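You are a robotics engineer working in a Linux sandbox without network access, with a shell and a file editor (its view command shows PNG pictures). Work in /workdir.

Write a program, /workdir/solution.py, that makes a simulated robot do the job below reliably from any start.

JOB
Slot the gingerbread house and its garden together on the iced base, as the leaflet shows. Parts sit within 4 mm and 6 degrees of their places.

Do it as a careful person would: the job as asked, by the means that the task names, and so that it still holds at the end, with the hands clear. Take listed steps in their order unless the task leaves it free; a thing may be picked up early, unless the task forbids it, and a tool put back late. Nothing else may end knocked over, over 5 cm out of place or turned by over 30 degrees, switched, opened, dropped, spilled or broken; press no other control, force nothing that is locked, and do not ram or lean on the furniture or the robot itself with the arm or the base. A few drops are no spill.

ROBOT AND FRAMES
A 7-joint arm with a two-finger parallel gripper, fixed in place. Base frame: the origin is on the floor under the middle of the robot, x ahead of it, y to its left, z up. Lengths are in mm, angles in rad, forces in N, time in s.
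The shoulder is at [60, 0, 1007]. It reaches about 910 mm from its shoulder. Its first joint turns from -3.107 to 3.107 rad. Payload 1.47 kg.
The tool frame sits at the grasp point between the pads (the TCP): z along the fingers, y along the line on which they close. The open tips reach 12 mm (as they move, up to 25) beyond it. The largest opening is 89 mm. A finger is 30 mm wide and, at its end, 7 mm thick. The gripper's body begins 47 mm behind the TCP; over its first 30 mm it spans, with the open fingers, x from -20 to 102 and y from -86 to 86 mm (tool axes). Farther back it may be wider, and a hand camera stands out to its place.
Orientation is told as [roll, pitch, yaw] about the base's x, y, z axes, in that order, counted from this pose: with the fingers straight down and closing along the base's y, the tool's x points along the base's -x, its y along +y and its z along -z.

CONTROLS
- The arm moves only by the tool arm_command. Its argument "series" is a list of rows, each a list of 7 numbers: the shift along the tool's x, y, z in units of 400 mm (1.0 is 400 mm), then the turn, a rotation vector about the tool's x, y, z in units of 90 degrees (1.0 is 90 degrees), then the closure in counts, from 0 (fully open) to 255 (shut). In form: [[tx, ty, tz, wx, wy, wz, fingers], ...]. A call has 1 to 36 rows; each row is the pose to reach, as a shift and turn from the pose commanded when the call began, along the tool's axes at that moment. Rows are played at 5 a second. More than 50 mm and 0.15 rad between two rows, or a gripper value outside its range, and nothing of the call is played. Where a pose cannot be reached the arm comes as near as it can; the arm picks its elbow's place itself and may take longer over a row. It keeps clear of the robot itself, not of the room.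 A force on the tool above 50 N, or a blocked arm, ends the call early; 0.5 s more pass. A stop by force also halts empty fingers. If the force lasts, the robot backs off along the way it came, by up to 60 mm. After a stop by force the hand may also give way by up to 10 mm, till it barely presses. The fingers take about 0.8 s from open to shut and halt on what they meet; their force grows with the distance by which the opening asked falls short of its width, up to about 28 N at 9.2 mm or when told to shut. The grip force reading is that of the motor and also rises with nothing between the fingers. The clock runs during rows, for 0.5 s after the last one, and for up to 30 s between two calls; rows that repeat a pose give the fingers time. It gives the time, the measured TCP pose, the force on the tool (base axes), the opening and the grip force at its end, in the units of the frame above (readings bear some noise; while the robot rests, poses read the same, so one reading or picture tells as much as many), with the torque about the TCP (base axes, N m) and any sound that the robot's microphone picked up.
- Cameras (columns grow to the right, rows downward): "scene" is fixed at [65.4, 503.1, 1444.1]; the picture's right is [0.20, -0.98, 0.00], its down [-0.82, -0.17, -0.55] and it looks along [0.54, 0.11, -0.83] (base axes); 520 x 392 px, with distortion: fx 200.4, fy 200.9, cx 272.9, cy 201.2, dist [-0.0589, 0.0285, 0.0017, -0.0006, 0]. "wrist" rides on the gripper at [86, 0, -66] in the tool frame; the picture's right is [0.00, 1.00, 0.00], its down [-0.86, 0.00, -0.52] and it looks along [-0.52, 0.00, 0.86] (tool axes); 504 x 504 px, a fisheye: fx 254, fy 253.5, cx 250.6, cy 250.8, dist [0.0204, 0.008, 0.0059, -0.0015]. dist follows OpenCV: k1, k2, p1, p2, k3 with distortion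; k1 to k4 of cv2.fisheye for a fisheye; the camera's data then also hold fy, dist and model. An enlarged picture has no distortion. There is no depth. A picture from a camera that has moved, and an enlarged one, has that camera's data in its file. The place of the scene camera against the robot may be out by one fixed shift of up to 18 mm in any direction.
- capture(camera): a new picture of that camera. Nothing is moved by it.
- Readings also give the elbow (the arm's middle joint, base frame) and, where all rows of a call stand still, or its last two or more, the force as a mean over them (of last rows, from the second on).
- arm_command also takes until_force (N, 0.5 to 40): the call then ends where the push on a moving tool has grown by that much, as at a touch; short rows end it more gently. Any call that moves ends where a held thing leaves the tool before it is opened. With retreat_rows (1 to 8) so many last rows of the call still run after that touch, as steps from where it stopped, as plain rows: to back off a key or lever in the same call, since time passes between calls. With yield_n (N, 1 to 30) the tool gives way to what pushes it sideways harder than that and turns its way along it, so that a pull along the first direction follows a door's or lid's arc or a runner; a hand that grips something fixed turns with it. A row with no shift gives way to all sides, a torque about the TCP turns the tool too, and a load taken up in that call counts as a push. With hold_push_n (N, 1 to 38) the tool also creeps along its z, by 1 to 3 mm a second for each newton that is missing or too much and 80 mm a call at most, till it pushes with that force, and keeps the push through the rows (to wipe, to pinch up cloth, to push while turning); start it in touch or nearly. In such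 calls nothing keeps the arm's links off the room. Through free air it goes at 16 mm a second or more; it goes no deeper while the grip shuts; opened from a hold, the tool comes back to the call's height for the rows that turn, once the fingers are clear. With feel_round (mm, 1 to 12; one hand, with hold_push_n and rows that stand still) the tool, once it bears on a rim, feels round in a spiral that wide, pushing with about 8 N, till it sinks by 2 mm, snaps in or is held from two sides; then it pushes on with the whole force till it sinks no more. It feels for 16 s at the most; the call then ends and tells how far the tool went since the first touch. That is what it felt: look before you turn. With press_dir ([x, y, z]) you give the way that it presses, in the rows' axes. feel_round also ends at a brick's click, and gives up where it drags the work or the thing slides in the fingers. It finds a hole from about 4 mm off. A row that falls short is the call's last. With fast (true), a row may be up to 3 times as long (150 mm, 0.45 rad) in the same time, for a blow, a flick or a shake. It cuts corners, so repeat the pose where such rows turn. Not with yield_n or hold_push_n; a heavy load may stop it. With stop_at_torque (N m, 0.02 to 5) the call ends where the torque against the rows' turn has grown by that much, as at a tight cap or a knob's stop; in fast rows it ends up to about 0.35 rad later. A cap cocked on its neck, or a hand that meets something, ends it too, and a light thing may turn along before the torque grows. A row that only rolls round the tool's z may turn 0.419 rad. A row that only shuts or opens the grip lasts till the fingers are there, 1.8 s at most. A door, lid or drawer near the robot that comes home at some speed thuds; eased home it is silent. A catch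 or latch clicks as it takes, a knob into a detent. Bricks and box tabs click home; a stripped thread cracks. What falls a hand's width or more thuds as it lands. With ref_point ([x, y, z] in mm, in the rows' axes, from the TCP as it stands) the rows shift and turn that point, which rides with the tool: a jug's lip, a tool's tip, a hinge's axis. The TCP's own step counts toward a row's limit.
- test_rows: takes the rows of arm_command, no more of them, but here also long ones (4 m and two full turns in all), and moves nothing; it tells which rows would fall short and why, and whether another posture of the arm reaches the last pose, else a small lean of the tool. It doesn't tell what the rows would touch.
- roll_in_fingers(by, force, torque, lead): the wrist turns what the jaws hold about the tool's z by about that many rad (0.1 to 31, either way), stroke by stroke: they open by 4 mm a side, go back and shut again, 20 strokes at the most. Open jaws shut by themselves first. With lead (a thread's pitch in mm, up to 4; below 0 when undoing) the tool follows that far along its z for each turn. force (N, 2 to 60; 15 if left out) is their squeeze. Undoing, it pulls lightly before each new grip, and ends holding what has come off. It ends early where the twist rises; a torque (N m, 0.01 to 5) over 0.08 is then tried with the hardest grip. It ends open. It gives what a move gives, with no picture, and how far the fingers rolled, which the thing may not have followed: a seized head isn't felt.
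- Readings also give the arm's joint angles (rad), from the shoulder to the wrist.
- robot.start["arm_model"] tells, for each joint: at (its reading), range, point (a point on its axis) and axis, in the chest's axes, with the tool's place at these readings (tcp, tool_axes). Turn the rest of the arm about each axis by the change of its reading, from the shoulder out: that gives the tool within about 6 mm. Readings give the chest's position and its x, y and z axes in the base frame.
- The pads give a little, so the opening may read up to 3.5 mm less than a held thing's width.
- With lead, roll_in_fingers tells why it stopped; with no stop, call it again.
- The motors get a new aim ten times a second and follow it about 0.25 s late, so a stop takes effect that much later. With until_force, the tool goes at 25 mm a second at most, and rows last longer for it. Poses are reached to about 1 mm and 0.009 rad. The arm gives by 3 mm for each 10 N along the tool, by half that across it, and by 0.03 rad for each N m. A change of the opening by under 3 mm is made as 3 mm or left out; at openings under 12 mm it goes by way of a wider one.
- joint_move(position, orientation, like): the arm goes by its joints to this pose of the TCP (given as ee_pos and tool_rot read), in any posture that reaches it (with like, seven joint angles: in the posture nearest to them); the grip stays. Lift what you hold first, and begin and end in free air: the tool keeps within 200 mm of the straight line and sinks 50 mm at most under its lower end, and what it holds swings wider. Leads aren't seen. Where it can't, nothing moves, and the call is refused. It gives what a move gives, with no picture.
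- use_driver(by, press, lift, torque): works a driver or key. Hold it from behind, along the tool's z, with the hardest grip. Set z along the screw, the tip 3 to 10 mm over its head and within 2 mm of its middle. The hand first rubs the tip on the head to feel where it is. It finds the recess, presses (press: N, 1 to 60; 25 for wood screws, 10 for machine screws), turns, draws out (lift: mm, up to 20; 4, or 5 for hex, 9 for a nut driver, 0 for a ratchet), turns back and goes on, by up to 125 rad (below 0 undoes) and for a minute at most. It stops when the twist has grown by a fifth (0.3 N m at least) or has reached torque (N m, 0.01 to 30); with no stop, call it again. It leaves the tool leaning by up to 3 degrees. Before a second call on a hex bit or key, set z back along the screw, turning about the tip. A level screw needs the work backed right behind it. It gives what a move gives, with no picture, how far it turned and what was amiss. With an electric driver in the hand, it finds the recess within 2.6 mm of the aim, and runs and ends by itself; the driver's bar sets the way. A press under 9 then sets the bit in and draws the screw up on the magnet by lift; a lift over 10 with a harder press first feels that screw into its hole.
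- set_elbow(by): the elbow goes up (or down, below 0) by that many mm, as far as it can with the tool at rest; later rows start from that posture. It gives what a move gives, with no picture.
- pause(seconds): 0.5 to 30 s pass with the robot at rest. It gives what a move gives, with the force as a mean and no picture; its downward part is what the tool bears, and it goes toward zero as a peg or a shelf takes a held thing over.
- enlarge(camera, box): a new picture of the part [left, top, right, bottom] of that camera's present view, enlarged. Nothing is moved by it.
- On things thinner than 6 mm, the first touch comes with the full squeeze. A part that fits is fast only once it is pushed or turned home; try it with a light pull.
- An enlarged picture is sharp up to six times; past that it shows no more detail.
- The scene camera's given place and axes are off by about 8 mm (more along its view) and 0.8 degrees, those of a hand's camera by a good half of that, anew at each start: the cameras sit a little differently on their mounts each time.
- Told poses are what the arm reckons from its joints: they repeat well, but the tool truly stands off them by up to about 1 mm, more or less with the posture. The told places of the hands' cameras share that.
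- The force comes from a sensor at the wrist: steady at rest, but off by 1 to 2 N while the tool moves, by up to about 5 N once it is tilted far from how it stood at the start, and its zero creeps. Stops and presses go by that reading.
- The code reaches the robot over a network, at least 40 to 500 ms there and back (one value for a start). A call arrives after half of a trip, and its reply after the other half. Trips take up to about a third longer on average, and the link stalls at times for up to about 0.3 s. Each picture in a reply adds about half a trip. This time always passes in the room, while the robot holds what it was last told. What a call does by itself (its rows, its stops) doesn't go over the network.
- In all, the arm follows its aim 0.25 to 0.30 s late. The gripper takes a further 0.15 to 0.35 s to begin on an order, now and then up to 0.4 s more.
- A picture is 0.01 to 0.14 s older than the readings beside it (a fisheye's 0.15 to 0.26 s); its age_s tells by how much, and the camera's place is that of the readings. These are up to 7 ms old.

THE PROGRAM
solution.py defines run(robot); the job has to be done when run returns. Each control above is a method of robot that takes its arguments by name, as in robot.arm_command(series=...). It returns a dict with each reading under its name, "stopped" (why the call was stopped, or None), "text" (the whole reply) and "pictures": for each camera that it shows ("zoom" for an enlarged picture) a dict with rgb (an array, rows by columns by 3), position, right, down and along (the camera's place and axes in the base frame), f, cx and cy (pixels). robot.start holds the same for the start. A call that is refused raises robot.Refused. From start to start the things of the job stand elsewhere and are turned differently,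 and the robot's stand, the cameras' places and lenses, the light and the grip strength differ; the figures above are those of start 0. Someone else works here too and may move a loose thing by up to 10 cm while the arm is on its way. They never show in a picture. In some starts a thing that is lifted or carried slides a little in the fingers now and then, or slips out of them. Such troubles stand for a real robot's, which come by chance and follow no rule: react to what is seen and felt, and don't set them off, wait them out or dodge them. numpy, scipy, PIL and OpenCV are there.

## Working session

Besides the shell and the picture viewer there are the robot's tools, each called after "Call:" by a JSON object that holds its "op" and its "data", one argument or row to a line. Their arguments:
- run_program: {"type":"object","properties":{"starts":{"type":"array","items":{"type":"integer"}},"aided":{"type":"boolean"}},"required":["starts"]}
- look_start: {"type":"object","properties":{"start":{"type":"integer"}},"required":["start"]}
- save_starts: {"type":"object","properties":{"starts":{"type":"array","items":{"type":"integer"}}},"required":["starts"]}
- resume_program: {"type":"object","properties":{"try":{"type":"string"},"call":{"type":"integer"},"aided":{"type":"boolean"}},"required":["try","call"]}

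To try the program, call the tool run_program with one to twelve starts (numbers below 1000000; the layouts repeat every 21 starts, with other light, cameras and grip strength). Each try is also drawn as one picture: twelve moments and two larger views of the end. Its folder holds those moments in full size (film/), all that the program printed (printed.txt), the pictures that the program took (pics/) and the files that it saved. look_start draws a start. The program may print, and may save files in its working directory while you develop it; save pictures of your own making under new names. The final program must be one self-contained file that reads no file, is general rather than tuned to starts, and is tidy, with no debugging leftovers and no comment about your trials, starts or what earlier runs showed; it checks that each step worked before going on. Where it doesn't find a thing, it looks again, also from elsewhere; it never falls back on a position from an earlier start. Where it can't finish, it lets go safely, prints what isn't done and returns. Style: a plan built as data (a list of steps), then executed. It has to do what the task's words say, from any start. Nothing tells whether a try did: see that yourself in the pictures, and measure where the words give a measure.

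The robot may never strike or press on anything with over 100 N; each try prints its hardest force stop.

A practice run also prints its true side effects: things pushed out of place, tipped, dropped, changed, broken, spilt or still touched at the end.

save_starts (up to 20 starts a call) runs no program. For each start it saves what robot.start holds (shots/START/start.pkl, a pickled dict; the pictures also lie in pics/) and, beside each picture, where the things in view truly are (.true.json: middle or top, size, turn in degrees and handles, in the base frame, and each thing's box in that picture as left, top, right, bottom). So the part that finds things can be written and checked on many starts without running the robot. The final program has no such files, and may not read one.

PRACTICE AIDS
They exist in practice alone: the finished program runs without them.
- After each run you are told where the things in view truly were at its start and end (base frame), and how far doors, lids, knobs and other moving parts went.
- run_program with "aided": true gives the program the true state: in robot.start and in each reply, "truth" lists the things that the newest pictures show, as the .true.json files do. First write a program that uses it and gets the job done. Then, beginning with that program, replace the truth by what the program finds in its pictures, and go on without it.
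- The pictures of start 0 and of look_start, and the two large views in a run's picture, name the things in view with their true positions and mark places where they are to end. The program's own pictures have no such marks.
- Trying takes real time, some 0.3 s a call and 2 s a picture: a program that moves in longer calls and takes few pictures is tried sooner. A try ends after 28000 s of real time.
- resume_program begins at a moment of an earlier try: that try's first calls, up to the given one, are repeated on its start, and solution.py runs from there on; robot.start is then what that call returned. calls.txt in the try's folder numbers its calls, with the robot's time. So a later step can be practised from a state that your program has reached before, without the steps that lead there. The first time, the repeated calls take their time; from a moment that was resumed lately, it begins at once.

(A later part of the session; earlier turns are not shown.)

```bash
cd /workdir && cat src/45_search.py src/50_arm.py
```

```text
# ---------------------------------------------------------------------------------------------
# Finding things from afar by their colours
# ---------------------------------------------------------------------------------------------

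TABLE_HEIGHT = 740.0
CELL = 4.0
MAP = np.stack(np.meshgrid(np.arange(-350, 1150, CELL), np.arange(-900, 1100, CELL), indexing="ij"), -1)


def plane(height):
    return np.concatenate([MAP, np.full(MAP.shape[:2] + (1,), height)], -1)


def marks(colour, weight, points, height=0.0, frame=np.eye(4)):
    """Points of a thing, counted from the table, that should show a colour (or not, by the weight)."""
    points = np.array(points, float)
    if points.shape[1] == 2:
        points = np.c_[points, np.zeros(len(points))]
    return [(colour, weight / len(points), point) for point in carry(shift(z=height) @ frame, points)]


def both_sides(points):
    return list(points) + [(-point[0], *point[1:]) for point in points if point[0]]


BASE_BLANKS = both_sides([(0, 40), (20, 25), (20, 55), (80, 20), (80, 70), (115, 15), (65, -30), (65, -60),
                          (20, -80), (0, 97), (120, -68)]) + [(112, 70)]
BASE_MARKS = (marks(INK, 1.6, both_sides([(45, y) for y in (-8, 20, 40, 60, 88)] + [(0, 0), (25, 0), (0, 80), (25, 80)]
                                         + [(x, -94) for x in (52, 78, 104)] + [(102, -35), (92, -35), (102, -45)]
                                         + [(0, -32 - 21 * k) for k in range(4)]) + [(-112, 70)], BOARD)
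              + marks(INK, -1.6, BASE_BLANKS, BOARD) + marks(WHITE, 0.3, BASE_BLANKS, BOARD))
RACK_BLANKS = both_sides(list(product((20, 66, 110), (-30, -90, -150, -210))) + [(60, -240), (115, -240)])
RACK_MARKS = (marks(INK, 1.6, both_sides(list(product((20, 66, 112), (0, -60)))
                                         + [(34, -120), (100, -120), (45, -180), (87, -180), (0, -235)]), BOARD)
              + marks(INK, -1.6, RACK_BLANKS, BOARD) + marks(WHITE, 0.3, RACK_BLANKS, BOARD))
FULL_RACK_MARKS = (marks(BROWN, 0.3, both_sides([(x, y, 60) for x in (40, 66, 92) for y in (0, -60)]), 0)
                   + marks(BROWN, 0.15, both_sides([(x, -180, 35) for x in (45, 66, 87)]))
                   + marks(DARK_GREEN, 0.3, [(x + dx, -120, 35) for x in (-100, -34) for dx in (-10, 10)])
                   + marks(LIGHT_GREEN, 0.3, [(x + dx, -120, 35) for x in (100, 34) for dx in (-10, 10)])
                   + marks(WHITE, 0.1, both_sides([(0, -180), (60, -240), (115, -240), (120, -200)]), BOARD))
TRAY_MARKS = (marks(MINT, 0.6, both_sides([(125, y) for y in (70, 0, -80, -150, -205)] + [(0, 70), (0, 0), (60, -205)]),
                    BOARD)
              + marks(MINT, -0.6, both_sides([(150, y) for y in (60, -70, -200)] + [(90, 98), (90, -234)]), BOARD))
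FULL_TRAY_MARKS = (TRAY_MARKS + marks(MINT, -0.4, both_sides(list(product((30, 98), (-48, 0, 48)))), BOARD)
                   + marks(BROWN, 0.4, both_sides(list(product((64,), (-54, -24, 24, 54)))), BOARD + THICK))
LEAFLET_BLANKS = [(-100, 65), (-95, 35), (25, 65), (55, 45), (185, 50), (185, 20), (175, 285), (-165, 248), (190, 240),
                  (125, 235), (-105, 145), (-50, 145), (30, 20)]
LEAFLET_MARKS = (marks(INK, 1.6, [(x, 287) for x in range(-185, 100, 40)]
                       + [(-78, 232), (0, 228), (83, 232), (181, 205), (-152, 145), (-78, 112), (7, 145), (88, 145),
                          (173, 150), (-155, 55), (-30, 68), (-35, 55), (108, 62), (132, 62)], frame=LEANING)
                 + marks(INK, -1.6, LEAFLET_BLANKS, frame=LEANING) + marks(WHITE, 0.3, LEAFLET_BLANKS, frame=LEANING))


def colour_map(view, colour, height, ink_width):
    """How much each cell of a level plane shows a colour, and whether it is in view."""
    places = view.project(plane(height))
    pixels = view.sample(places)
    if colour == INK:
        brightness = pixels.min(-1)
        paper = cv2.morphologyEx(brightness, cv2.MORPH_CLOSE, np.ones((int(ink_width / CELL),) * 2))
        like = (1 - brightness / (paper + 0.02)) * ramp(paper, 0.35, 0.55)
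    else:
        like = likeness(colour, pixels)
    seen = view.shows(places) & (view.sample(places, view.cover([view.hand], 2)) == 0)
    return np.float32([like * seen, seen])


def vote(views, pattern, table, ink_width=24.0, blur=3.0, near=None):
    """The spot on the table, anywhere or near a pose, where a pattern of marks fits the views best, and how well."""
    maps, rim, best = {}, 85, (-np.inf, None)
    for colour, z in {(colour, round(point[2] / 10) * 10) for colour, _, point in pattern}:
        like, seen = sum(colour_map(view, colour, table + z, ink_width) for view in views)
        maps[colour, z] = np.pad(cv2.GaussianBlur(like / np.maximum(seen, 1), None, blur / CELL), rim)
    rows, columns = MAP.shape[:2]
    yaws, beyond = np.arange(0, 360, 3) * DEG, np.zeros((rows, columns), bool)
    if near is not None:
        yaws, beyond = bearing(near[:, 0]) + np.arange(-30, 31, 2) * DEG, np.linalg.norm(MAP - near[:2, 3], axis=2) > 160
    for yaw in yaws:
        score = -np.float32(beyond)
        cells = np.round(carry(turn(Z, yaw), [point for _, _, point in pattern])[:, :2] / CELL).astype(int) + rim
        for (colour, weight, point), (i, j) in zip(pattern, cells):
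            score += np.float32(weight) * maps[colour, round(point[2] / 10) * 10][i:i + rows, j:j + columns]
        if score.max() > best[0]:
            best = score.max(), spot(*MAP[np.unravel_index(score.argmax(), score.shape)], table, yaw)
    return best


def corners_and_curves(view, hidden, height):
    """How much each cell of a level plane shows edges that run in several directions, and whether it is in view."""
    places = view.project(plane(height))
    seen = cv2.erode(np.uint8(view.shows(places, 8) & (view.sample(places, hidden) == 0)), np.ones((3, 3)))
    slopes = np.array(np.gradient(np.log(view.sample(places) + 0.15), axis=(0, 1)))
    along, across = slopes * (seen / np.maximum(np.sqrt((slopes ** 2).sum((0, 3))) / 0.35, 1))[..., None]
    a, b, c, seen = (cv2.GaussianBlur(np.float32(image), None, 14 / CELL) for image in
                     ((along * along).sum(2), (along * across).sum(2), (across * across).sum(2), seen))
    return np.array([np.sqrt(np.maximum((a + c) / 2 - np.hypot((a - c) / 2, b), 0)), seen])


@lru_cache(maxsize=None)
def skin_of(shape):
    """Points spread over the skin of a shape, with their normals and colours."""
    points = np.random.default_rng(0).uniform(shape.low - 1, shape.high + 1, (60000, 3))
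    points = points[np.abs(shape.distance(points)) < 0.4][:160]
    nearest = np.argmin([solid.distance(points, 3) + 0.3 * (solid.colour == PLAIN) for solid in shape.solids], 0)
    colours = np.array([solid.colour for solid in shape.solids])[nearest]
    slopes = [shape.distance(points + step) - shape.distance(points - step) for step in 0.6 * np.eye(3)]
    return np.float32(points), np.float32(unit(np.stack(slopes, -1))), np.minimum(colours, WHITE)


class Sheet:
    """What a view shows round a point: a lost part's colours, where nothing known explains them, and borders."""

    CELL, HALF = 1.5, 110

    def __init__(self, view, shape, near, known):
        eye = view.pose[:3, 3]
        sight, self.distance = unit(near - eye), np.linalg.norm(near - eye)
        right = unit(np.cross(sight, view.pose[:3, 1]))
        self.frame, self.shape = pose(np.c_[right, np.cross(sight, right), sight], eye), shape
        steps = np.arange(-self.HALF, self.HALF + 1) * self.CELL
        points = carry(self.frame, np.stack(np.meshgrid(steps, steps, self.distance, indexing="ij"), -1)[:, :, 0])
        places = view.project(points)
        depth, expected = (column.reshape(len(steps), -1) for column in view.trace(points.reshape(-1, 3), known))
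        seen = view.shows(places, 6) & (view.sample(places, view.cover([view.hand], 2)) == 0)
        seen[[0, -1]] = seen[:, [0, -1]] = False
        self.depth = np.float32(minimum_filter(depth * (unit(points - eye) @ sight), 3) + 3)
        pixels = view.sample(places, cv2.GaussianBlur(view.pixels, None, 1))
        self.evidence = np.zeros((WHITE + 1,) + seen.shape, np.float32)
        for colour in set(skin_of(shape)[2]) - {WHITE}:
            looks_like = (PINK, BROWN) if shape is CANE else (colour,)
            like = minimum_filter(maximum_filter(likeness(looks_like[0], pixels), 5), 5 if shape is CANE else 3)
            like -= grey_opening(np.maximum(like, ~seen), int(2 * shape.radius / self.CELL))
            explained = maximum_filter(np.isin(expected, (colour, PLAIN, *looks_like)), 3)
            self.evidence[colour] = np.clip(2 * like - 1, shape.gloss - 1, np.where(explained, 0.15, 1)) * seen
        slopes = np.array(np.gradient(np.log(pixels + 0.1), axis=(0, 1)))
        strength = np.sqrt((slopes ** 2).sum((0, 3))) + 1e-6
        square = np.linalg.norm(np.tensordot(circle(1, count=16)[:8], slopes, 1), axis=3) / strength
        borders = np.float32(ramp(strength, 0.03, 0.3) * square ** 6 * seen)
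        self.borders = borders - uniform_filter(borders, (1, 9, 9))

    def cells(self, points):
        """Where points in the sheet's frame are seen, and whether they are in the open."""
        cells = points[..., :2] * (self.distance / self.CELL / np.maximum(points[..., 2:], 1)) + (self.HALF + 0.5)
        i, j = np.moveaxis(cells.astype(int).clip(0, 2 * self.HALF), -1, 0)
        return i, j, points[..., 2] < self.depth[i, j]

    def speaks_for(self, points):
        i, j, clear = self.cells(carry(inverse(self.frame), points))
        return self.evidence[list(set(skin_of(self.shape)[2]) - {WHITE})].max(0)[i, j] * clear

    def agreement(self, poses):
        """How well the part, at each of the poses, shows its colours and has borders along its outline."""
        points, normals, colours = skin_of(self.shape)
        poses = np.float32(inverse(self.frame) @ poses)
        points, normals = carry_many(poses, points), normals @ poses[:, :3, :3].transpose(0, 2, 1)
        facing = -(normals @ np.float32(unit(points[:, 0]))[..., None])[..., 0]
        sectors = np.round(np.arctan2(normals[..., 1], normals[..., 0]) * (8 / np.pi)).astype(int) % 8
        i, j, clear = self.cells(points)
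        return (clear * (self.evidence[colours, i, j] * np.maximum(facing, 0)
                         + 2 * self.borders[sectors, i, j] * np.maximum(1 - 3 * np.abs(facing), 0))).mean(1)


def likely_poses(sheets, kind, near, relief, slots):
    """The poses of a part that best explain the sheets: some at rest on level ground, and some turned any way.

    The relief holds the height of the ground in each cell of the map, and slots tells where it has one.
    """
    rng, shape, count = np.random.default_rng(0), kind.shape, 20000
    middle, skin = shift(*shape.centre), skin_of(shape)[0]
    cloud = rng.uniform((*near[:2] - 150, relief.min()), (*near[:2] + 150, relief.min() + 150), (10 * count, 3))
    says = np.array([sheet.speaks_for(cloud) for sheet in sheets], float)
    coloured = np.exp(2.5 * says.sum(0)) * (says.max(0) > 0) + 1e-9
    close = np.exp(-np.sum((cloud - near) ** 2, 1) / 25 ** 2)
    seeds = rng.choice(cloud, count, p=0.75 * coloured / coloured.sum() + 0.25 * close / close.sum())
    level = rng.choice([turn(Z, yaw * DEG) @ stood(shape, rest) for yaw in range(0, 360, 5) for rest in kind.rests], count)
    askew = np.tile(np.eye(4), (count, 1, 1))
    askew[:, :3, :3] = Rotation.from_quat(rng.normal(size=(count, 4))).as_matrix()

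    def cells(points):
        i, j = np.moveaxis(np.round((points[..., :2] - MAP[0, 0]) / CELL).astype(int), -1, 0)
        return i.clip(0, len(MAP) - 1), j.clip(0, MAP.shape[1] - 1)

    def scores(poses):
        if len(poses) > 400:
            return np.concatenate([scores(batch) for batch in np.array_split(poses, len(poses) // 400 + 1)])
        points = carry_many(poses, skin[::4] - shape.centre)
        heights = points[..., 2] - relief[cells(points)]
        return (sum(sheet.agreement(poses @ inverse(middle)) for sheet in sheets)
                - 2 * np.mean(heights < -3 - STOCK_DEPTH * slots[cells(points)], 1) - 0.15 * ramp(heights.min(1), 6, 15))

    found = []
    for poses, free, wanted in ((level, np.array([1, 1, 0, 0, 0, 1]), 4), (askew, np.ones(6), 5)):
        touching = carry_many(poses, rng.choice(skin, (count, 1)))[:, 0]
        poses[:, :3, 3] += (seeds - touching) * free[:3]
        poses = poses @ middle
        poses[:, 2, 3] += relief[cells(poses[:, :3, 3])] * (1 - free[2])
        poses = poses[np.argsort(-scores(poses))[:200]]
        for size in np.geomspace(1, 0.1, 14):
            steps = rng.normal(size=(len(poses), 24, 6)) * free * size * freedom(0.15 * shape.radius, 14)
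            steps[:, 0] = 0
            tries = poses[:, None].repeat(24, 1)
            tries[..., :3, :3] = (Rotation.from_rotvec(steps[..., 3:].reshape(-1, 3)).as_matrix().reshape(-1, 24, 3, 3)
                                  @ tries[..., :3, :3])
            tries[..., :3, 3] += steps[..., :3]
            poses = tries[np.arange(len(poses)), scores(tries.reshape(-1, 4, 4)).reshape(-1, 24).argmax(1)]
        best = []
        for T in poses[np.argsort(-scores(poses))] @ inverse(middle):
            outline = carry(T, shape.points[::10])
            if all(shape.distance(carry(inverse(other), outline), 20).max() > 0.15 * shape.radius for other in best):
                best.append(T)
            if len(best) == wanted:
                break
        found += best
    return found


def grey_gains(pixels):
    """The gains that make the bright, pale ones among these pixels grey."""
    pixels = pixels.reshape(-1, 3).astype(float)
    pale = pixels[(pixels.max(1) < 250) & (np.ptp(pixels, axis=1) < 0.3 * pixels.max(1))]
    if len(pale) < 20:
        return np.ones(3)
    bright = pale[pale.sum(1) >= np.percentile(pale.sum(1), 70)]
    colour = np.median(bright / bright.mean(1, keepdims=True), axis=0)
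    return colour.mean() / colour


# ---------------------------------------------------------------------------------------------
# The arm
# ---------------------------------------------------------------------------------------------

FINGERS_DOWN = pose(np.diag([-1.0, 1.0, -1.0]))


class Trouble(Exception):
    """A step didn't go as planned."""


class Kinematics:
    """Forward and inverse kinematics, for many postures at once."""

    def __init__(self, start):
        model = start["arm_model"]
        chest = pose(np.array(start["chest axes"]).T, start["chest position"])
        self.zero = np.array(model["at"])
        self.low, self.high = np.array(model["range"]).T + [[0.15], [-0.15]]
        self.low[0], self.high[0] = -2.3, 2.3
        self.points = carry(chest, model["point"])
        self.axes = unit(np.array(model["axis"]) @ chest[:3, :3].T)
        self.tool = pose(Rotation.from_matrix(chest[:3, :3] @ np.array(model["tool_axes"]).T).as_matrix(),
                         carry(chest, model["tcp"]))

    def forward(self, joints):
        turns = Rotation.from_rotvec((self.axes * (joints - self.zero)[..., None]).reshape(-1, 3))
        turns = turns.as_matrix().reshape(-1, 7, 3, 3)
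        R, t = np.tile(np.eye(3), (len(joints), 1, 1)), np.zeros((len(joints), 3))
        points, axes = [], []
        for k in range(7):
            points.append(R @ self.points[k] + t)
            axes.append(R @ self.axes[k])
            R = R @ turns[:, k]
            t = points[-1] - R @ self.points[k]
        return R @ self.tool[:3, 3] + t, R @ self.tool[:3, :3], np.stack(points, 1), np.stack(axes, 1)

    def solve(self, poses, joints):
        """Postures for the poses, found from the given ones, and by how much each misses."""
        for k in range(30):
            tcp, axes_of_tool, points, axes = self.forward(joints)
            turns = Rotation.from_matrix(poses[:, :3, :3] @ axes_of_tool.transpose(0, 2, 1)).as_rotvec()
            error = np.concatenate([poses[:, :3, 3] - tcp, 200 * turns], 1)
            miss = np.linalg.norm(error, axis=1)
            loose = ((joints > self.low) & (joints < self.high)) | (k % 4 == 0)
            J = np.concatenate([np.cross(axes, tcp[:, None] - points), 200 * axes], 2)
            J *= (loose * (1, 1, 0.3, 1, 1, 1, 1))[..., None]
            damped = J.transpose(0, 2, 1) @ J + (20 + 5 * miss)[:, None, None] * np.eye(6)
            step = (J @ np.linalg.solve(damped, error[..., None]))[..., 0] * (1, 1, 0.3, 1, 1, 1, 1)
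            step *= np.minimum(1, 0.6 / (np.abs(step).max(1, keepdims=True) + 1e-9))
            joints = np.clip(joints + step, self.low, self.high)
        return joints, miss

    def outward(self, point):
        return unit((point - self.points[1]) * (1, 1, 0))

    def swivel(self, joints):
        """How far the elbow is swung away from its highest place."""
        shoulder, elbow, wrist = self.forward(joints[None])[2][0, 1::2]
        upright, arm = (unit(np.cross(wrist - shoulder, v)) for v in (Z, elbow - shoulder))
        return np.arccos(np.clip(upright @ arm, -1, 1))

    def stretch(self, poses):
        """How far the wrist has to be from the shoulder, at least, for each pose."""
        wrist = carry(inverse(self.tool), self.points[5])
        shoulder = ((self.points[1] - poses[..., :3, 3])[..., None, :] @ poses[..., :3, :3])[..., 0, :]
        return np.hypot(np.linalg.norm(shoulder[..., :2], axis=-1) - np.hypot(*wrist[:2]), shoulder[..., 2] - wrist[2])

    def strain(self, poses):
        """What it costs to reach that far: infinite where out of reach."""
        stretch = self.stretch(poses)
        return np.where(stretch < 642, 4 * ramp(stretch, 610, 645) ** 2, np.inf)

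    def postures(self, poses):
        """The elbow-up posture for each pose, and how awkward it is: infinite where out of reach."""
        poses = np.reshape(poses, (-1, 4, 4))
        seeds = np.tile([0, 0.3, 0, 1.6, 0, 1.2, 0], (len(poses), 3, 1))
        seeds[..., 0] = bearing(self.outward(poses[:, :3, 3]).T)[:, None]
        seeds[..., 6] = (-2.1, 0, 2.1)
        joints, miss = self.solve(poses.repeat(3, 0), seeds.reshape(-1, 7))
        awkward = (2 * ramp(np.abs(joints[:, 6]), 2.5, 2.9) + 3 * ramp(-joints[:, 5], -0.6, -0.2)
                   + 4 * (joints[:, 5] < 0.15) + 2 * ramp(np.abs(joints[:, 4]), 1.0, 2.0) + joints[:, 2] ** 2)
        awkward = np.where(miss < 2, awkward, np.inf).reshape(-1, 3) + self.strain(poses)[:, None]
        return joints.reshape(-1, 3, 7)[np.arange(len(poses)), awkward.argmin(1)], awkward.min(1)


def tool_turn(yaw, lean=0.0, towards=0.0):
    """The tool with its camera side to the bearing yaw and its fingers leaning towards another."""
    return turn((np.sin(towards), -np.cos(towards), 0), lean) @ turn(Z, yaw + np.pi) @ FINGERS_DOWN


def yaw_and_lean(T):
    """Splits the tool's turn into a yaw and a lean that follows it, as a rotation vector."""
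    lean = unit(np.cross(-Z, T[:3, 2])) * np.arccos(np.clip(-T[2, 2], -1, 1))
    return bearing((turn(lean, -1) @ T)[:3, 0]), lean


def steps_through(poses, step, swing):
    """The poses after the first, filled in and thinned out to even steps of at most that size."""
    moves = np.array([between(A, B) for A, B in zip(poses, poses[1:])])
    sizes = np.maximum(np.linalg.norm(moves[:, :3], axis=1) / step, np.linalg.norm(moves[:, 3:], axis=1) / swing)
    ends = np.cumsum(sizes + 1e-9)
    steps = []
    for along in np.linspace(0, ends[-1], int(np.ceil(ends[-1])) + 1)[1:]:
        k = min(np.searchsorted(ends, along), len(ends) - 1)
        steps.append(poses[k] @ twist(moves[k] * (1 - (ends[k] - along) / (sizes[k] + 1e-9))))
    return steps


class Arm:
    """Commands the robot and keeps its latest readings.

    Rows count from the pose last commanded, about which the readings scatter. That pose, the aim,
    is reckoned from the rows sent and from the mean of the readings since the last long move. The
    hand camera's pictures tell the tool's pose a little differently, and all poses go by them.
    """

    def __init__(self, robot):
        self.robot, self.kinematics, self.tool = robot, Kinematics(robot.start), Frame(np.eye(4))
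        self.offset = np.eye(4)
        self.take(robot.start)
        self.closure = self.counts(self.opening)

    @property
    def pose(self):
        return self.tool.local

    def take(self, reply, aim=None):
        angles, position = reply["tool_rot"], reply["ee_pos"]
        self.reading = pose(Rotation.from_euler("xyz", angles).as_matrix(), position) @ FINGERS_DOWN
        self.tool.local = self.reading @ self.offset
        self.wrench = np.array([reply["ft_force"], 1000 * np.array(reply["ft_torque"])])
        self.joints, self.opening = np.array(reply["joint angles"]), reply["gripper_width"]
        self.stopped, self.grip_force = reply.get("stopped"), reply["grip_force"]
        if aim is None or self.stopped or apart(aim, self.aim)[0] > 20 or apart(aim, self.pose)[0] > 2:
            self.aim, self.readings = self.pose, 1
        else:
            self.readings = min(self.readings + 1, 4)
            self.aim = aim @ twist(between(aim, self.pose) / self.readings)

    def sighted(self, T):
        """Takes up the tool's pose as a picture tells it."""
        offset = inverse(self.reading) @ T
        self.aim, self.offset, self.tool.local = self.aim @ inverse(self.offset) @ offset, offset, T

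    @staticmethod
    def counts(opening):
        return int(np.interp(opening, [0, 22.4, 30, 47.3, 88.8], [255, 190, 170, 120, 0]))

    def send(self, poses, **options):
        """One call with a row for each pose. Tells whether nothing stopped it."""
        scale = np.r_[[400] * 3, [np.pi / 2] * 3]
        rows = [(between(self.aim, T) / scale).tolist() + [self.closure] for T in poses]
        self.take(self.robot.arm_command(series=rows, **options), poses[-1])
        return not self.stopped

    def follow(self, poses, step=36.0, swing=0.12, **options):
        """Goes through the poses and comes to rest. Tells whether it got to the last one."""
        poses = list(poses)
        while poses:
            poses = steps_through([self.aim] + poses, step, swing)
            far = [apart(self.aim, T)[1] > 2.6 or apart(self.aim, T)[0] > 395 for T in poses[:34]] + [True]
            rows, poses = poses[:far.index(True)], poses[far.index(True):]
            if not self.send(rows + rows[-1:] * (0 if poses else 2), **options):
                return False
            if apart(self.pose, rows[-1])[0] > 8:
                return False
        return True

    def settle(self, T, away):
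        """Goes to a pose close by. The arm ignores tiny steps, so it comes to it from a little way off."""
        aside = shift(*(2.5 * away)) @ T @ turn(T[:3, :3].T @ away, 1.25 * DEG)
        return self.send(steps_through([self.aim, aside], 8, 0.05) + [aside, T, T, T])

    def fingers(self, opening):
        self.closure = self.counts(opening)
        aim, readings = self.aim, self.readings
        if self.send([aim]):
            self.aim, self.readings = aim, readings

    def holds(self, width):
        """Tells whether the fingers press on something of about that width."""
        return self.grip_force > 1 and max(3, width - 4.5) < self.opening < width + 2.5 and "left" not in str(self.stopped)

    def raise_elbow(self):
        with suppress(self.robot.Refused):
            self.take(self.robot.set_elbow(by=300))

    def is_tangled(self):
        return self.joints[5] < 0.1 or np.abs(self.joints[[0, 4]]).max() > 2.45

    def jump(self, T, joints):
        """Goes to the pose by the joints. Tells whether it got there."""
        angles = Rotation.from_matrix((T @ FINGERS_DOWN)[:3, :3]).as_euler("xyz")
        try:
            self.take(self.robot.joint_move(position=T[:3, 3].tolist(), orientation=angles.tolist(),
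                                            like=joints.tolist()))
        except self.robot.Refused:
            return False
        return apart(self.pose, T)[0] < 5

    def sweep(self, start, goal, windings):
        """Poses round the robot from the start to the goal, with whole turns added to the tool's yaw."""
        centre = self.kinematics.points[1] * (1, 1, 0)
        ends = []
        for T in (start, goal):
            x, y, z = T[:3, 3] - centre
            yaw, lean = yaw_and_lean(T)
            ends.append([np.hypot(x, y), np.arctan2(y, x), z, yaw, *lean])
        ends[1][3] = ends[0][3] + wrap(ends[1][3] - ends[0][3]) + 2 * np.pi * windings
        return [spot(*(centre + (radius * np.cos(angle), radius * np.sin(angle), z))) @ turn(lean, 1) @ tool_turn(yaw)
                for radius, angle, z, yaw, *lean in np.linspace(*ends, 25)]

    def windings(self, goal, joints):
        """The whole turns to add to the tool's yaw, so that the wrist ends as in that posture."""
        tcp, axes, _, _ = self.kinematics.forward(np.linspace(self.joints, joints, 30))
        yaws = np.unwrap([yaw_and_lean(pose(R, p))[0] for R, p in zip(axes, tcp)])
        return round((yaws[-1] - yaws[0] - wrap(yaw_and_lean(goal)[0] - yaw_and_lean(self.pose)[0])) / (2 * np.pi))
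```

```bash
cd /workdir && cat src/60_plan.py src/65_grips.py
```

```text
# ---------------------------------------------------------------------------------------------
# The plan
# ---------------------------------------------------------------------------------------------

# A pinch: the point between the pads, the line on which they close, the width, and what it costs.
# One that skims takes a part that lies flat, with the pads' corners just over the ground.
Pinch = namedtuple("Pinch", "point axis width cost skims", defaults=(0, False))
Step = namedtuple("Step", "kind label place entry board stock")

AS_IS = (np.eye(4),)
EITHER_WAY = (np.eye(4), turn(Z, np.pi))
ON_A_FACE = (UPRIGHT, UPRIGHT.T)
ON_AN_END = (turn(Y, np.pi / 2), turn(Y, -np.pi / 2))
ROLLED = tuple(turn(X, 98 * DEG) @ turn(Z, angle * DEG) for angle in range(0, 360, 15))
FIRMLY = 8.0


def flips(group, point):
    """The turns of a symmetry group about a point."""
    return np.array([shift(*point) @ pose(R) @ shift(*-point) for R in Rotation.create_group(group).as_matrix()])


def rocked(axis, degrees):
    """A part's move as it tips in its slot."""
    return shift(z=DEPTH / 2) @ turn(axis, degrees * DEG) @ shift(z=-DEPTH / 2)


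class Kind:
    """What is alike in the parts of one kind.

    rests: how it may be turned where it lies on level ground
    stances: how it may be turned where it is stood in a spare slot, to be gripped anew
    squeeze: how far past its width the fingers are told to close, for gingerbread dents
    window: by how much it may miss its place, along its x and y, and still go in
    slack, wobble: how far it can shift, and turn about its axes, where it stands in stock
    sway: by how many degrees it may be tilted when it hasn't gone in right
    lean: by how many degrees its own weight tips it to its +x, till the hole stops it
    lookalikes: the moves after which it looks much as before
    """

    def __init__(self, shape, symmetries, pinches, rests=ON_A_FACE, stances=(), squeeze=4.6, window=(0.8, 0.5),
                 slack=2, wobble=(4, 0.05, 2), sway=4, lean=0, lookalikes=None):
        self.shape, self.symmetries, self.pinches = shape, symmetries, pinches
        self.rests, self.stances, self.squeeze, self.window = rests, stances, squeeze, window
        self.settles = rocked(Y, lean)
        self.lookalikes = flips("D2", shape.centre) if lookalikes is None else lookalikes
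        self.play, self.misfit = freedom((slack, slack, 0.05), wobble), freedom(2, (sway, sway, 4))


class Place(Frame):
    """Where a part is set, along z. The stance is its pose there.

    entry: how far over the place it first meets what takes it, or 0 where it is just set down
    """

    def __init__(self, T, board, entry, window=(2, 2), stance=np.eye(4)):
        self.put(T, board)
        self.entry, self.window, self.stance = entry, np.array(window), stance

    def goal(self, offset=(0, 0), level=0.0):
        return self.pose @ shift(*offset, level) @ self.stance


class Part(Body):
    """A part of the kit, with the step that puts it in its place."""

    def __init__(self, step, local, parent=None):
        super().__init__(step.label, step.kind.shape, local, parent)
        self.kind, self.step, self.puts, self.rounds, self.vain_grips = step.kind, step, 0, 0, []

    @property
    def middle(self):
        return carry(self.pose, self.shape.centre)

    def error(self, base):
        """How far the part's middle is from its place, and by what angle it is turned from it."""
        middle, place = shift(*self.shape.centre), base.pose @ self.step.place @ self.kind.settles
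        return min((apart(place @ T @ middle, self.pose @ middle) for T in self.kind.symmetries),
                   key=lambda error: error[1])

    def level_side(self):
        """The way that is up if the part is all but level, as it may lie on the ground; else None."""
        up = max((self.pose[:3, :3] @ rest[2, :3] for rest in self.kind.rests), key=lambda up: up[2])
        return up if up[2] > np.cos(4 * DEG) else None


class Hold(Frame):
    """Where a part is pinched: y across the pads, and z towards what is up at the part's goal."""

    def __init__(self, tool, part, transfer, origin):
        up = unit((transfer.place.goal() @ transfer.grip)[2, :3] * (1, 0, 1))
        tip = fingertip(transfer.width)
        pads = np.array(list(product(range(-15, 16), [transfer.width / 2], tip - np.arange(20))))
        gaps = part.shape.distance(carry(transfer.grip, pads), 20)
        super().__init__(pose(np.c_[np.cross(Y, up), Y, up], pads[gaps < gaps.min() + 1].mean(0) * (1, 0, 1)), tool)
        self.first, self.width, self.origin, self.place = self.local, transfer.width, origin, transfer.place
        self.flat = transfer.width < THICK + 3 and abs(transfer.grip[1, 1]) > 0.9
        self.lay_level, self.measured, self.felt = part.level_side() is not None, False, False
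        self.skims = self.lay_level and part.kind.rests is ON_A_FACE
        part.local, part.parent = inverse(transfer.grip @ self.local), self

    def play(self, slid):
        """How far the part may be off in the fingers.

        The pads keep a flat one parallel. It may have been taken off centre, and later a touch may turn it.
        """
        if not self.flat:
            return freedom((0.4 if self.skims else 1.5, 0.4, 0.02), 1.5 if self.measured else 0.7)
        if slid:
            return freedom((2, 0.4, 0.5 if self.felt else 4), (0.15, 2, 0.15))
        along, deep, turned = (0.1, 0.1, 1.5) if self.measured else (1.5, 0.5, 0.2)
        return freedom((along, 0.4, deep), (0.15, turned, 0.15))

    def likeliest(self):
        return self.first @ twist(between(self.first, self.local) * (self.flat, 0, 1, 0, self.flat, 0))

    def let_out(self, depth):
        """Takes in that the part reaches that much farther down than it seemed to."""
        self.local, self.felt = self.first @ shift(z=between(self.first, self.local)[2] - depth), True


def by_faces(shape, width=THICK, pitch=5):
    """Pinches across the faces of a flat part."""
    points = np.array(list(product(np.arange(-60, 61, pitch), [0], np.arange(2, 108, 3))), float)
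    return [Pinch(point, Y, width) for point in points[shape.distance(points, 9) < 8]]


def by_edges(width, xs, zs, degrees=0):
    """Pinches across the edges of a flat part, on a line that slopes down to its +x by that angle."""
    return [Pinch(np.array([x, 0.0, z]), turn(Y, degrees * DEG)[:3, 0], width, 3, True) for x, z in product(xs, zs)]


def round_about(heights, width, angles=range(0, 180, 15), cost=0):
    """Pinches across the z axis of a round part."""
    return [Pinch(Z * z, turn(Z, angle * DEG)[:3, 0], width, cost) for z in heights for angle in angles]


TREE_TIPS = by_edges(54, [0], [12]) + by_edges(45.4, [0], [31]) + by_edges(34.8, [0], [49])
GABLE_TABS = by_edges(TAB, [39.1], [83.4], 40) + by_edges(TAB, [-39.1], [83.4], -40)

WALLS = Kind(WALL, EITHER_WAY, by_faces(WALL) + by_edges(62, (-50, -25, 0, 25, 50), [31], 90), stances=ON_AN_END)
DOORS = Kind(DOOR, EITHER_WAY, by_faces(DOOR) + by_edges(30, [0], (15, 25, 31)), stances=AS_IS, squeeze=FIRMLY)
GABLES = Kind(GABLE, EITHER_WAY, by_faces(GABLE) + GABLE_TABS)
SNOWMEN = Kind(SNOWMAN, AS_IS, round_about([38], 22.6, range(-30, 31, 15)) + round_about([16.5], 30),
               AS_IS + ROLLED, squeeze=FIRMLY, window=(0.65, 0.65), wobble=0.3)
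ROOFS = Kind(ROOF, EITHER_WAY, round_about([13], 18, [0]) + round_about([13], 18, range(15, 180, 15), 9), AS_IS,
             squeeze=4, window=(2, 0.8), wobble=(0.05, 0.05, 4), lookalikes=flips("D2", THICK / 2 * Z))
CHIMNEYS = Kind(CHIMNEY, EITHER_WAY, round_about([30], 31.2, [0]) + round_about([30], 27.2, [90]),
                AS_IS + ON_A_FACE + ON_AN_END + (turn(X, np.pi),), squeeze=4, window=(2, 2), wobble=(0.05, 0.05, 4),
                sway=0.3, lookalikes=flips("O", CHIMNEY.centre))
DARK_TREES = Kind(DARK_TREE, EITHER_WAY, by_faces(DARK_TREE) + TREE_TIPS, stances=AS_IS)
LIGHT_TREES = Kind(LIGHT_TREE, EITHER_WAY, by_faces(LIGHT_TREE) + TREE_TIPS, stances=AS_IS)
CANES = Kind(CANE, AS_IS, by_faces(CANE, 8) + by_edges(8, [0], (24, 28, 32, 35, 38)), squeeze=FIRMLY,
             window=(0.45, 0.45), slack=0.5, wobble=(1.5, 0.5, 10), lean=5.5,
             lookalikes=np.concatenate([shift(z=z) @ flips("D12", 26 * Z) for z in (-8, 0, 8)]))
FENCES = Kind(FENCE, EITHER_WAY, by_faces(FENCE) + by_edges(70, [0], (15, 26)) + by_edges(36.4, (-28, 0, 28), [18.2], 90),
              stances=ON_AN_END)


def in_slot(x, y, degrees=0):
    return spot(x, y, -DEPTH, degrees * DEG)


def in_stock(x, y):
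    return shift(x, y, -STOCK_DEPTH)


def in_hole(x, y):
    return in_stock(x, y) @ turn(Y, 2 * DEG)


def on_slope(side):
    return shift(35.8 * side, 40, 69.8) @ turn(Y, SLOPE * side)


# The leaflet's steps. Places are in the base's frame, the entry is how far over its place a part
# first meets what takes it, and the stock is where the kit holds the part.
PLAN = [
    Step(WALLS, "left side wall", in_slot(-45, 40, 90), DEPTH, "rack", in_stock(66, -60)),
    Step(WALLS, "right side wall", in_slot(45, 40, 90), DEPTH, "rack", in_stock(-66, -60)),
    Step(DOORS, "door", in_slot(0, -12), DEPTH, "rack", in_stock(0, -235)),
    Step(GABLES, "back gable", in_slot(0, 80), 62, "rack", in_stock(66, 0)),
    Step(GABLES, "front gable", in_slot(0, 0), 62, "rack", in_stock(-66, 0)),
    Step(SNOWMEN, "snowman", in_slot(-112, 70), DEPTH, None, None),
    Step(ROOFS, "left roof panel", on_slope(-1), 11, "tray", shift(-64)),
    Step(ROOFS, "right roof panel", on_slope(1), 11, "tray", shift(64)),
    Step(CHIMNEYS, "chimney", shift(0, 40, 96.9), 0, "tray", shift(0, -177)),
    Step(DARK_TREES, "left dark tree half", in_slot(-102, -35), DEPTH, "rack", in_stock(-34, -120)),
    Step(DARK_TREES, "right dark tree half", in_slot(102, -35), DEPTH, "rack", in_stock(-100, -120)),
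    Step(LIGHT_TREES, "left light tree half", in_slot(-102, -35, 90), 66, "rack", in_stock(34, -120)),
    Step(LIGHT_TREES, "right light tree half", in_slot(102, -35, 90), 66, "rack", in_stock(100, -120)),
    Step(CANES, "left candy cane", in_slot(-34, -58, 180), DEPTH, "tray", in_hole(-95.7, -113)),
    Step(CANES, "right candy cane", in_slot(34, -58), DEPTH, "tray", in_hole(-35.7, -113)),
    Step(FENCES, "left fence", in_slot(-78, -94), DEPTH, "rack", in_stock(66, -180)),
    Step(FENCES, "right fence", in_slot(78, -94), DEPTH, "rack", in_stock(-66, -180)),
]


def propped(x, angle):
    """The foot and the stance of a flat part that leans, at that slope, on the front end of a side wall."""
    return shift(x, -16 - (53 * np.cos(angle) + 3.5) / np.sin(angle)), turn(X, angle - np.pi / 2) @ shift(y=-THICK / 2)


SPARE_SLOTS = [step.place for step in PLAN if step.kind is FENCES]
PROPS = [propped(x, degrees * DEG) for degrees in (55, 45, 65, 38) for x in (45, -45)]


# ---------------------------------------------------------------------------------------------
# Choosing a grip
# ---------------------------------------------------------------------------------------------

# A transfer: the tool's pose on the part, the part's width there, and the place to which it is to go.
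Transfer = namedtuple("Transfer", "grip width place cost")

STANDOFF = 45.0
PAD = 15.0


def gap_for(width):
    """The opening with which the fingers pass a part of that width."""
    return int(min(89, width + 10))


def grip_costs(shape, poses, pinch):
    """How poorly the pads hold a shape from each of the tool's poses: infinite where they can't."""
    cell, width = 1.5 if pinch.skims else 3, pinch.width
    pads = np.array(list(product(np.arange(cell / 2 - PAD, PAD, cell), (-0.5, 0.5), -np.arange(1.2, 38, cell))))
    points = pads * (1, width, 1) + Z * fingertip(width)
    touched = carry_many(poses, points)
    gaps = shape.distance(touched)
    touch = (gaps < 1.0) * (1 if pinch.skims else ramp(-pads[:, 2], -1, 12))
    area = cell ** 2 * np.minimum(touch[:, pads[:, 1] < 0].sum(1), touch[:, pads[:, 1] > 0].sum(1))
    share = touch / (touch.sum(1, keepdims=True) + 1e-9)
    lever = np.abs((share * touched[..., 0]).sum(1) - shape.points[:, 0].mean())
    part = carry_many(np.linalg.inv(poses), shape.points[::8])
    unfit = (hand(gap_for(width))[1].distance(part).min(1) < 1) | (gaps.min(1) < -0.6) | (area < 4 * cell)
    return (2 * np.log(900 / np.clip(area, 1, 900)) + lever / 20 + np.abs(share @ points[:, 0]) / 15
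            + 1.5 * ramp(-part[..., 0].mean(1), 0, 15) + np.where(unfit, np.inf, 0))


def approaches(shape, pinch):
    """The tool's poses, in the part's frame, that make the pinch."""
    point, axis, width = pinch[:3]
    if pinch.skims:
        frames = [pose(np.c_[np.cross(side * axis, down), side * axis, down], point + (shape.high[1] - 0.5 + more) * down)
                  for side in (1, -1) for down in (Y, -Y) for more in (0, 5)]
        leans = [shift(x) @ turn(Y, angle * DEG) @ shift(np.sign(angle) * PAD)
                 for angle in range(-65, 66, 5) if abs(angle) > 10 for x in (-2, 0, 2)]
        moves = leans + [shift(x) for x in (-10.5, -5, 0, 5, 10.5)]
    else:
        across = unit(np.cross(axis, -Z if abs(axis[2]) < 0.9 else X))
        frames = [pose(np.c_[side * across, side * axis, np.cross(across, axis)], point) for side in (1, -1)]
        bites = [(0, 12)] if width < 10 else list(product((-10, -5, 0, 5, 10), (2, 5, 8, 12, 16, 20)))
        moves = [turn(Y, angle * DEG) @ shift(-offset, 0, bite) for angle in range(0, 360, 10) for offset, bite in bites]
    return (np.array(frames)[:, None] @ np.array(moves) @ shift(z=-fingertip(width))).reshape(-1, 4, 4)


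@lru_cache(maxsize=None)
def grips_of(kind):
    """Every way to hold a part: the tool's poses in the part's frame, the widths and the costs."""
    found = []
    for pinch in kind.pinches:
        poses = approaches(kind.shape, pinch)
        costs = pinch.cost + grip_costs(kind.shape, poses, pinch)
        found.append([column[costs < np.inf] for column in (poses, np.full(len(poses), float(pinch.width)), costs)])
    return [np.concatenate(column) for column in zip(*found)]


def lean_of(poses):
    return np.arccos(np.clip(-poses[..., 2, 2], -1, 1))


def leaning(poses):
    """What it costs to lean the hand so."""
    return np.where(lean_of(poses) < 66 * DEG, (lean_of(poses) / (32 * DEG)) ** 2, np.inf)


def crowding(room):
    """What it costs to pass things with so little room."""
    return np.where(room < 1.5, np.inf, 3 * ramp(-room, -6, -1.5) ** 2)


def repeating(poses, vain):
    """What it costs to come with the fingers much as they came in vain before."""
    offsets = np.linalg.norm(poses[:, :3, 2:] - vain[:3, 2:], axis=1)
    return 8 * ramp(-offsets @ (40, 1), -30, -8)


def stubbing(poses, width, bodies, least):
    """Infinite where a fingertip would have less than that room as it closes on that width."""
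    corners = np.array(list(product((-PAD, 0, PAD), (-1, 1), (0, -10))))
    tips = carry_many(poses, np.concatenate([corners * (1, opening / 2 + 4, 1) + Z * fingertip(opening)
                                             for opening in (width, gap_for(width))]))
    middle, stubbed = tips.mean((0, 1)), np.zeros(len(poses), bool)
    for body in bodies:
        if body.shape.distance(carry(inverse(body.pose), [middle]), 200)[0] < 200:
            stubbed |= body.shape.distance(carry(inverse(body.pose), tips), 2).min(1) < least
    return np.where(stubbed, np.inf, 0)


def choose_transfer(kinematics, part, places, scenery, limit):
    """The best grip, under a limit of cost, that takes the part from where it is to one of the places, or None.

    At a part that lies loose the fingertips may all but touch the ground. A tab gives too poor a hold
    to slot a gable in.
    """
    grips, widths, own_costs = grips_of(part.kind)
    others, alone = [body for body in scenery if body is not part], [Body("", part.shape, np.eye(4))]
    best = Transfer(None, None, None, limit)
    for place, width in product(places, np.unique(widths)):
        if place.parent and width == TAB:
            continue
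        fingers = hand(gap_for(width))[1]
        ends, loose = (part.pose, place.goal()), (part.parent is None, place.parent is None)
        raised = (shift(z=25) @ part.pose, place.goal(level=place.entry + 10))
        eased = [shift(z=3 * lies) @ T for T, lies in zip(ends, loose)]
        quick = [lambda g: sum(leaning(T @ g) for T in ends),
                 lambda g: sum(np.maximum(kinematics.strain(T @ g), kinematics.strain(U @ g))
                               for T, U in zip(ends, raised))]
        quick += [lambda g, T=T: repeating(part.pose @ g, T) for T in part.vain_grips]
        quick += [lambda g, T=T, lies=lies: stubbing(T @ g, width, others, 0 if lies else 1.5)
                  for T, lies in zip(ends, loose)]
        thorough = [lambda g: crowding(3 * clearance(fingers, g, alone, 2))]
        thorough += [lambda g, T=T: crowding(clearance(fingers, T @ g, others, 6)) for T in eased]
        thorough += [lambda g, T=T: kinematics.postures(T @ g)[1] - kinematics.strain(T @ g) for T in ends]
        thorough += [lambda g, T=T, back=back: crowding(2 * clearance(fingers, T @ g @ shift(z=-back), others, 3))
                     for T in ends for back in (STANDOFF / 2, STANDOFF)]
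        costs = own_costs.copy()

        def sift(rest, checks):
            for check in checks:
                if len(rest):
                    costs[rest] += check(grips[rest])
                    rest = rest[costs[rest] < best.cost]
            return rest[np.argsort(costs[rest])]

        hopeful = sift(np.flatnonzero((widths == width) & (costs < best.cost)), quick)[:1500]
        for batch in np.array_split(hopeful, len(hopeful) // 25 + 1):
            for k in sift(batch[costs[batch] < best.cost], thorough)[:1]:
                best = Transfer(grips[k], width, place, costs[k])
    return best if best.place else None


class Planner:
    """Chooses where a part goes next: to its place or, where no grip suits both ends, somewhere on the way."""

    EASY, AWKWARD, TIPS_APART = 3.0, 30.0, 16

    def __init__(self, scene):
        self.scene, self.base, self.kinematics = scene, scene.base, scene.mover.kinematics

    def best(self, part, places, limit=np.inf):
        return choose_transfer(self.kinematics, part, places, self.scene.bodies, limit)

    def best_from(self, T, part, places, limit=np.inf):
        """The best transfer if the part lay loose at another pose."""
        before = part.local, part.parent
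        part.put(T)
        transfer = self.best(part, places, limit)
        part.local, part.parent = before
        return transfer

    def is_free(self, part, place):
        others = [other for other in self.scene.parts if other is not part and other in self.scene.bodies]
        return clearance(part.shape, place.goal(), others, 4)[0] > 3

    def own_places(self, part, turns=None):
        step, kind = part.step, part.kind
        return [Place(self.base.pose @ step.place @ T, self.base, step.entry, kind.window) for T in turns or kind.symmetries]

    def spare_places(self, part):
        """Where the part can stand to be gripped anew: turned round in its own hole, propped up, or in a spare slot."""
        if part.kind in (SNOWMEN, CANES):
            angles = sorted([*range(-150, 0, 30), *range(30, 181, 30)], key=abs)
            places = self.own_places(part, [turn(Z, angle * DEG) for angle in angles])
        elif part.kind is GABLES:
            places = [Place(self.base.pose @ foot, None, 0, stance=stance @ T)
                      for (foot, stance), T in product(PROPS, EITHER_WAY)]
        else:
            places = [Place(self.base.pose @ slot @ T, self.base, DEPTH, (4, 0.5), stood(part.shape, stance))
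                      for slot, T, stance in product(SPARE_SLOTS, EITHER_WAY, part.kind.stances)]
        return [place for place in places if self.is_free(part, place)]

    def onward(self, part):
        """The transfer to the part's place, or the one to a spare place if the two legs cost less."""
        own = self.own_places(part)
        best = self.best(part, own)
        least = best.cost if best else np.inf
        for k, place in enumerate(self.spare_places(part) if part.parent is None else []):
            first = self.best(part, [place], least - self.EASY)
            if first:
                second = self.best_from(place.goal() @ part.kind.settles, part, own, least - first.cost)
                total = first.cost + (second.cost if second else self.AWKWARD + k)
                if total < least:
                    best, least = first, total
        return best

    def clearings(self, part):
        """Points on the boards with room for the part, the roomiest first."""
        others = [body for body in self.scene.bodies if body is not part and isinstance(body, Part)]
        points = np.concatenate([carry(board.pose, [
            (x, y, 0) for x, y in product(*np.linspace(board.shape.low + 40, board.shape.high - 40, 9).T[:2])])
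            for board in self.scene.boards.values()])
        room = np.min([body.shape.distance(carry(inverse(body.pose), points + 5 * Z), 20)
                       + ramp(np.linalg.norm(points - body.middle, axis=1) - body.shape.radius, 0, 100) * 100
                       for body in others], 0)
        score = room - 0.1 * np.linalg.norm(points - part.middle, axis=1) - 0.3 * np.abs(
            np.linalg.norm(points[:, :2] - self.kinematics.points[1, :2], axis=1) - 480)
        chosen = []
        for point in points[np.argsort(-score)]:
            if all(np.linalg.norm(point - other) > 70 for other in chosen):
                chosen.append(point)
        return chosen[:6]

    def aside(self, part):
        """A transfer that lays the part down somewhere clear, so that it can go on from there."""
        fallback, rests = None, sorted(part.kind.rests, key=lambda rest: -rest[2, :3] @ part.pose[2, :3])
        for point, rest in product(self.clearings(part), rests[:6]):
            inward = bearing(-self.kinematics.outward(point))
            top = rest[:3, 0 if part.kind is WALLS else 2]
            for angle in (0, 30, -30, 60, -60, 90, -90, 180):
                place = Place(spot(*point, inward - bearing(top) + angle * DEG), None, 0, stance=stood(part.shape, rest))
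                transfer = self.best(part, [place]) if self.is_free(part, place) else None
                if transfer and self.would_go_on(part, place.goal()):
                    return transfer
                fallback = fallback or transfer
        return fallback

    def would_go_on(self, part, T):
        return self.best_from(T, part, self.own_places(part) + self.spare_places(part)) is not None

    def can_be_taken(self, part, T):
        return self.best_from(T, part, [Place(T, None, 0)]) is not None

    def slide(self, part):
        """How to slide a part that lies flat, under the fingertips, to where it can be gripped; or None."""
        if part.parent or part.level_side() is None or part.kind is SNOWMEN:
            return None
        boards, floor = self.scene.boards.values(), carry(part.pose, part.shape.points)[:, 2].min()
        things = [body for body in self.scene.bodies if body is not part and around(body, 0)[:, 2].max() > floor + 3]
        moves = np.concatenate([circle(radius, count=32) for radius in (12, 24, 40, 65, 100, 140)])
        goals = np.array([shift(*move) @ part.pose for move in moves])
        middles = carry_many(goals, part.shape.centre[None])[:, 0]
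        under = (middles * (1, 1, 0) + (floor - 2) * Z)[:, None] + np.c_[circle(15, count=6), np.zeros(6)]
        borne = np.any([body.shape.distance(carry(inverse(body.pose), under), 9).max(1) < 4.5
                        for body in [self.scene.table, *boards]], 0)
        astray = np.min([board.shape.distance(carry(inverse(board.pose), middles), 300) for board in boards], 0)
        reach = np.linalg.norm(middles[:, :2] - self.kinematics.points[1, :2], axis=1)
        costs = (np.linalg.norm(moves, axis=1) / 10 + astray / 8 + 30 * ramp(reach, 620, 820)
                 - clearance(part.shape, goals, things, 20) + np.where(borne, 0, np.inf))
        room, found = min(clearance(part.shape, part.pose, things, 1)[0], 1) - 0.8, []
        for k in np.argsort(costs)[:np.isfinite(costs).sum()]:
            way = np.array(steps_through([part.pose, goals[k]], 8, 0.1))
            grip = self.press(part, way) if clearance(part.shape, way, things, 1).min() > room else None
            if grip is not None:
                found.append(Transfer(grip, self.TIPS_APART, Place(goals[k], None, 0), costs[k]))
                if self.can_be_taken(part, goals[k]):
                    return found[-1]
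                if len(found) == 20:
                    break
        return found[0] if found else None

    def press(self, part, way):
        """The tool's pose on a flat part, with the fingertips on it, from which it can follow a way; or None."""
        top = carry(part.pose, part.shape.points)[:, 2].max()
        spots = [part.middle + part.pose[:3, :3] @ (x, 0, z) for x, z in product((-30, -15, 0, 15, 30), repeat=2)]
        spots = [point for point in spots if np.array_equal(point, part.middle) or part.shape.distance(
            carry(inverse(part.pose), point + np.c_[circle(12, count=6), np.zeros(6)])).max() < 0]
        poses = np.array([shift(x, y, top) @ tool_turn(yaw * DEG) @ turn(Y, lean * DEG)
                          @ shift(np.sign(lean) * PAD, 0, -fingertip(self.TIPS_APART))
                          for x, y, _ in spots for yaw in range(0, 360, 15) for lean in (0, 20, -20, 40, -40)])
        grips, others = inverse(part.pose) @ poses, [body for body in self.scene.bodies if body is not part]
        costs = leaning(poses) + np.linalg.norm(poses[:, :2, 3] - part.middle[:2], axis=1) / 30
        costs += np.maximum(self.kinematics.strain(shift(z=25) @ poses), self.kinematics.strain(way[-1] @ grips))
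        for k in np.argsort(costs)[:min(200, np.isfinite(costs).sum())]:
            path = np.r_[[poses[k] @ shift(z=-STANDOFF), poses[k]], way[::-1] @ grips[k]]
            if all(clearance(hand(self.TIPS_APART)[1], T, others, 4)[0] > 3.5 for T in path):
                if self.kinematics.postures(path[1:3])[1].max() < 6:
                    return grips[k]
        return None
```

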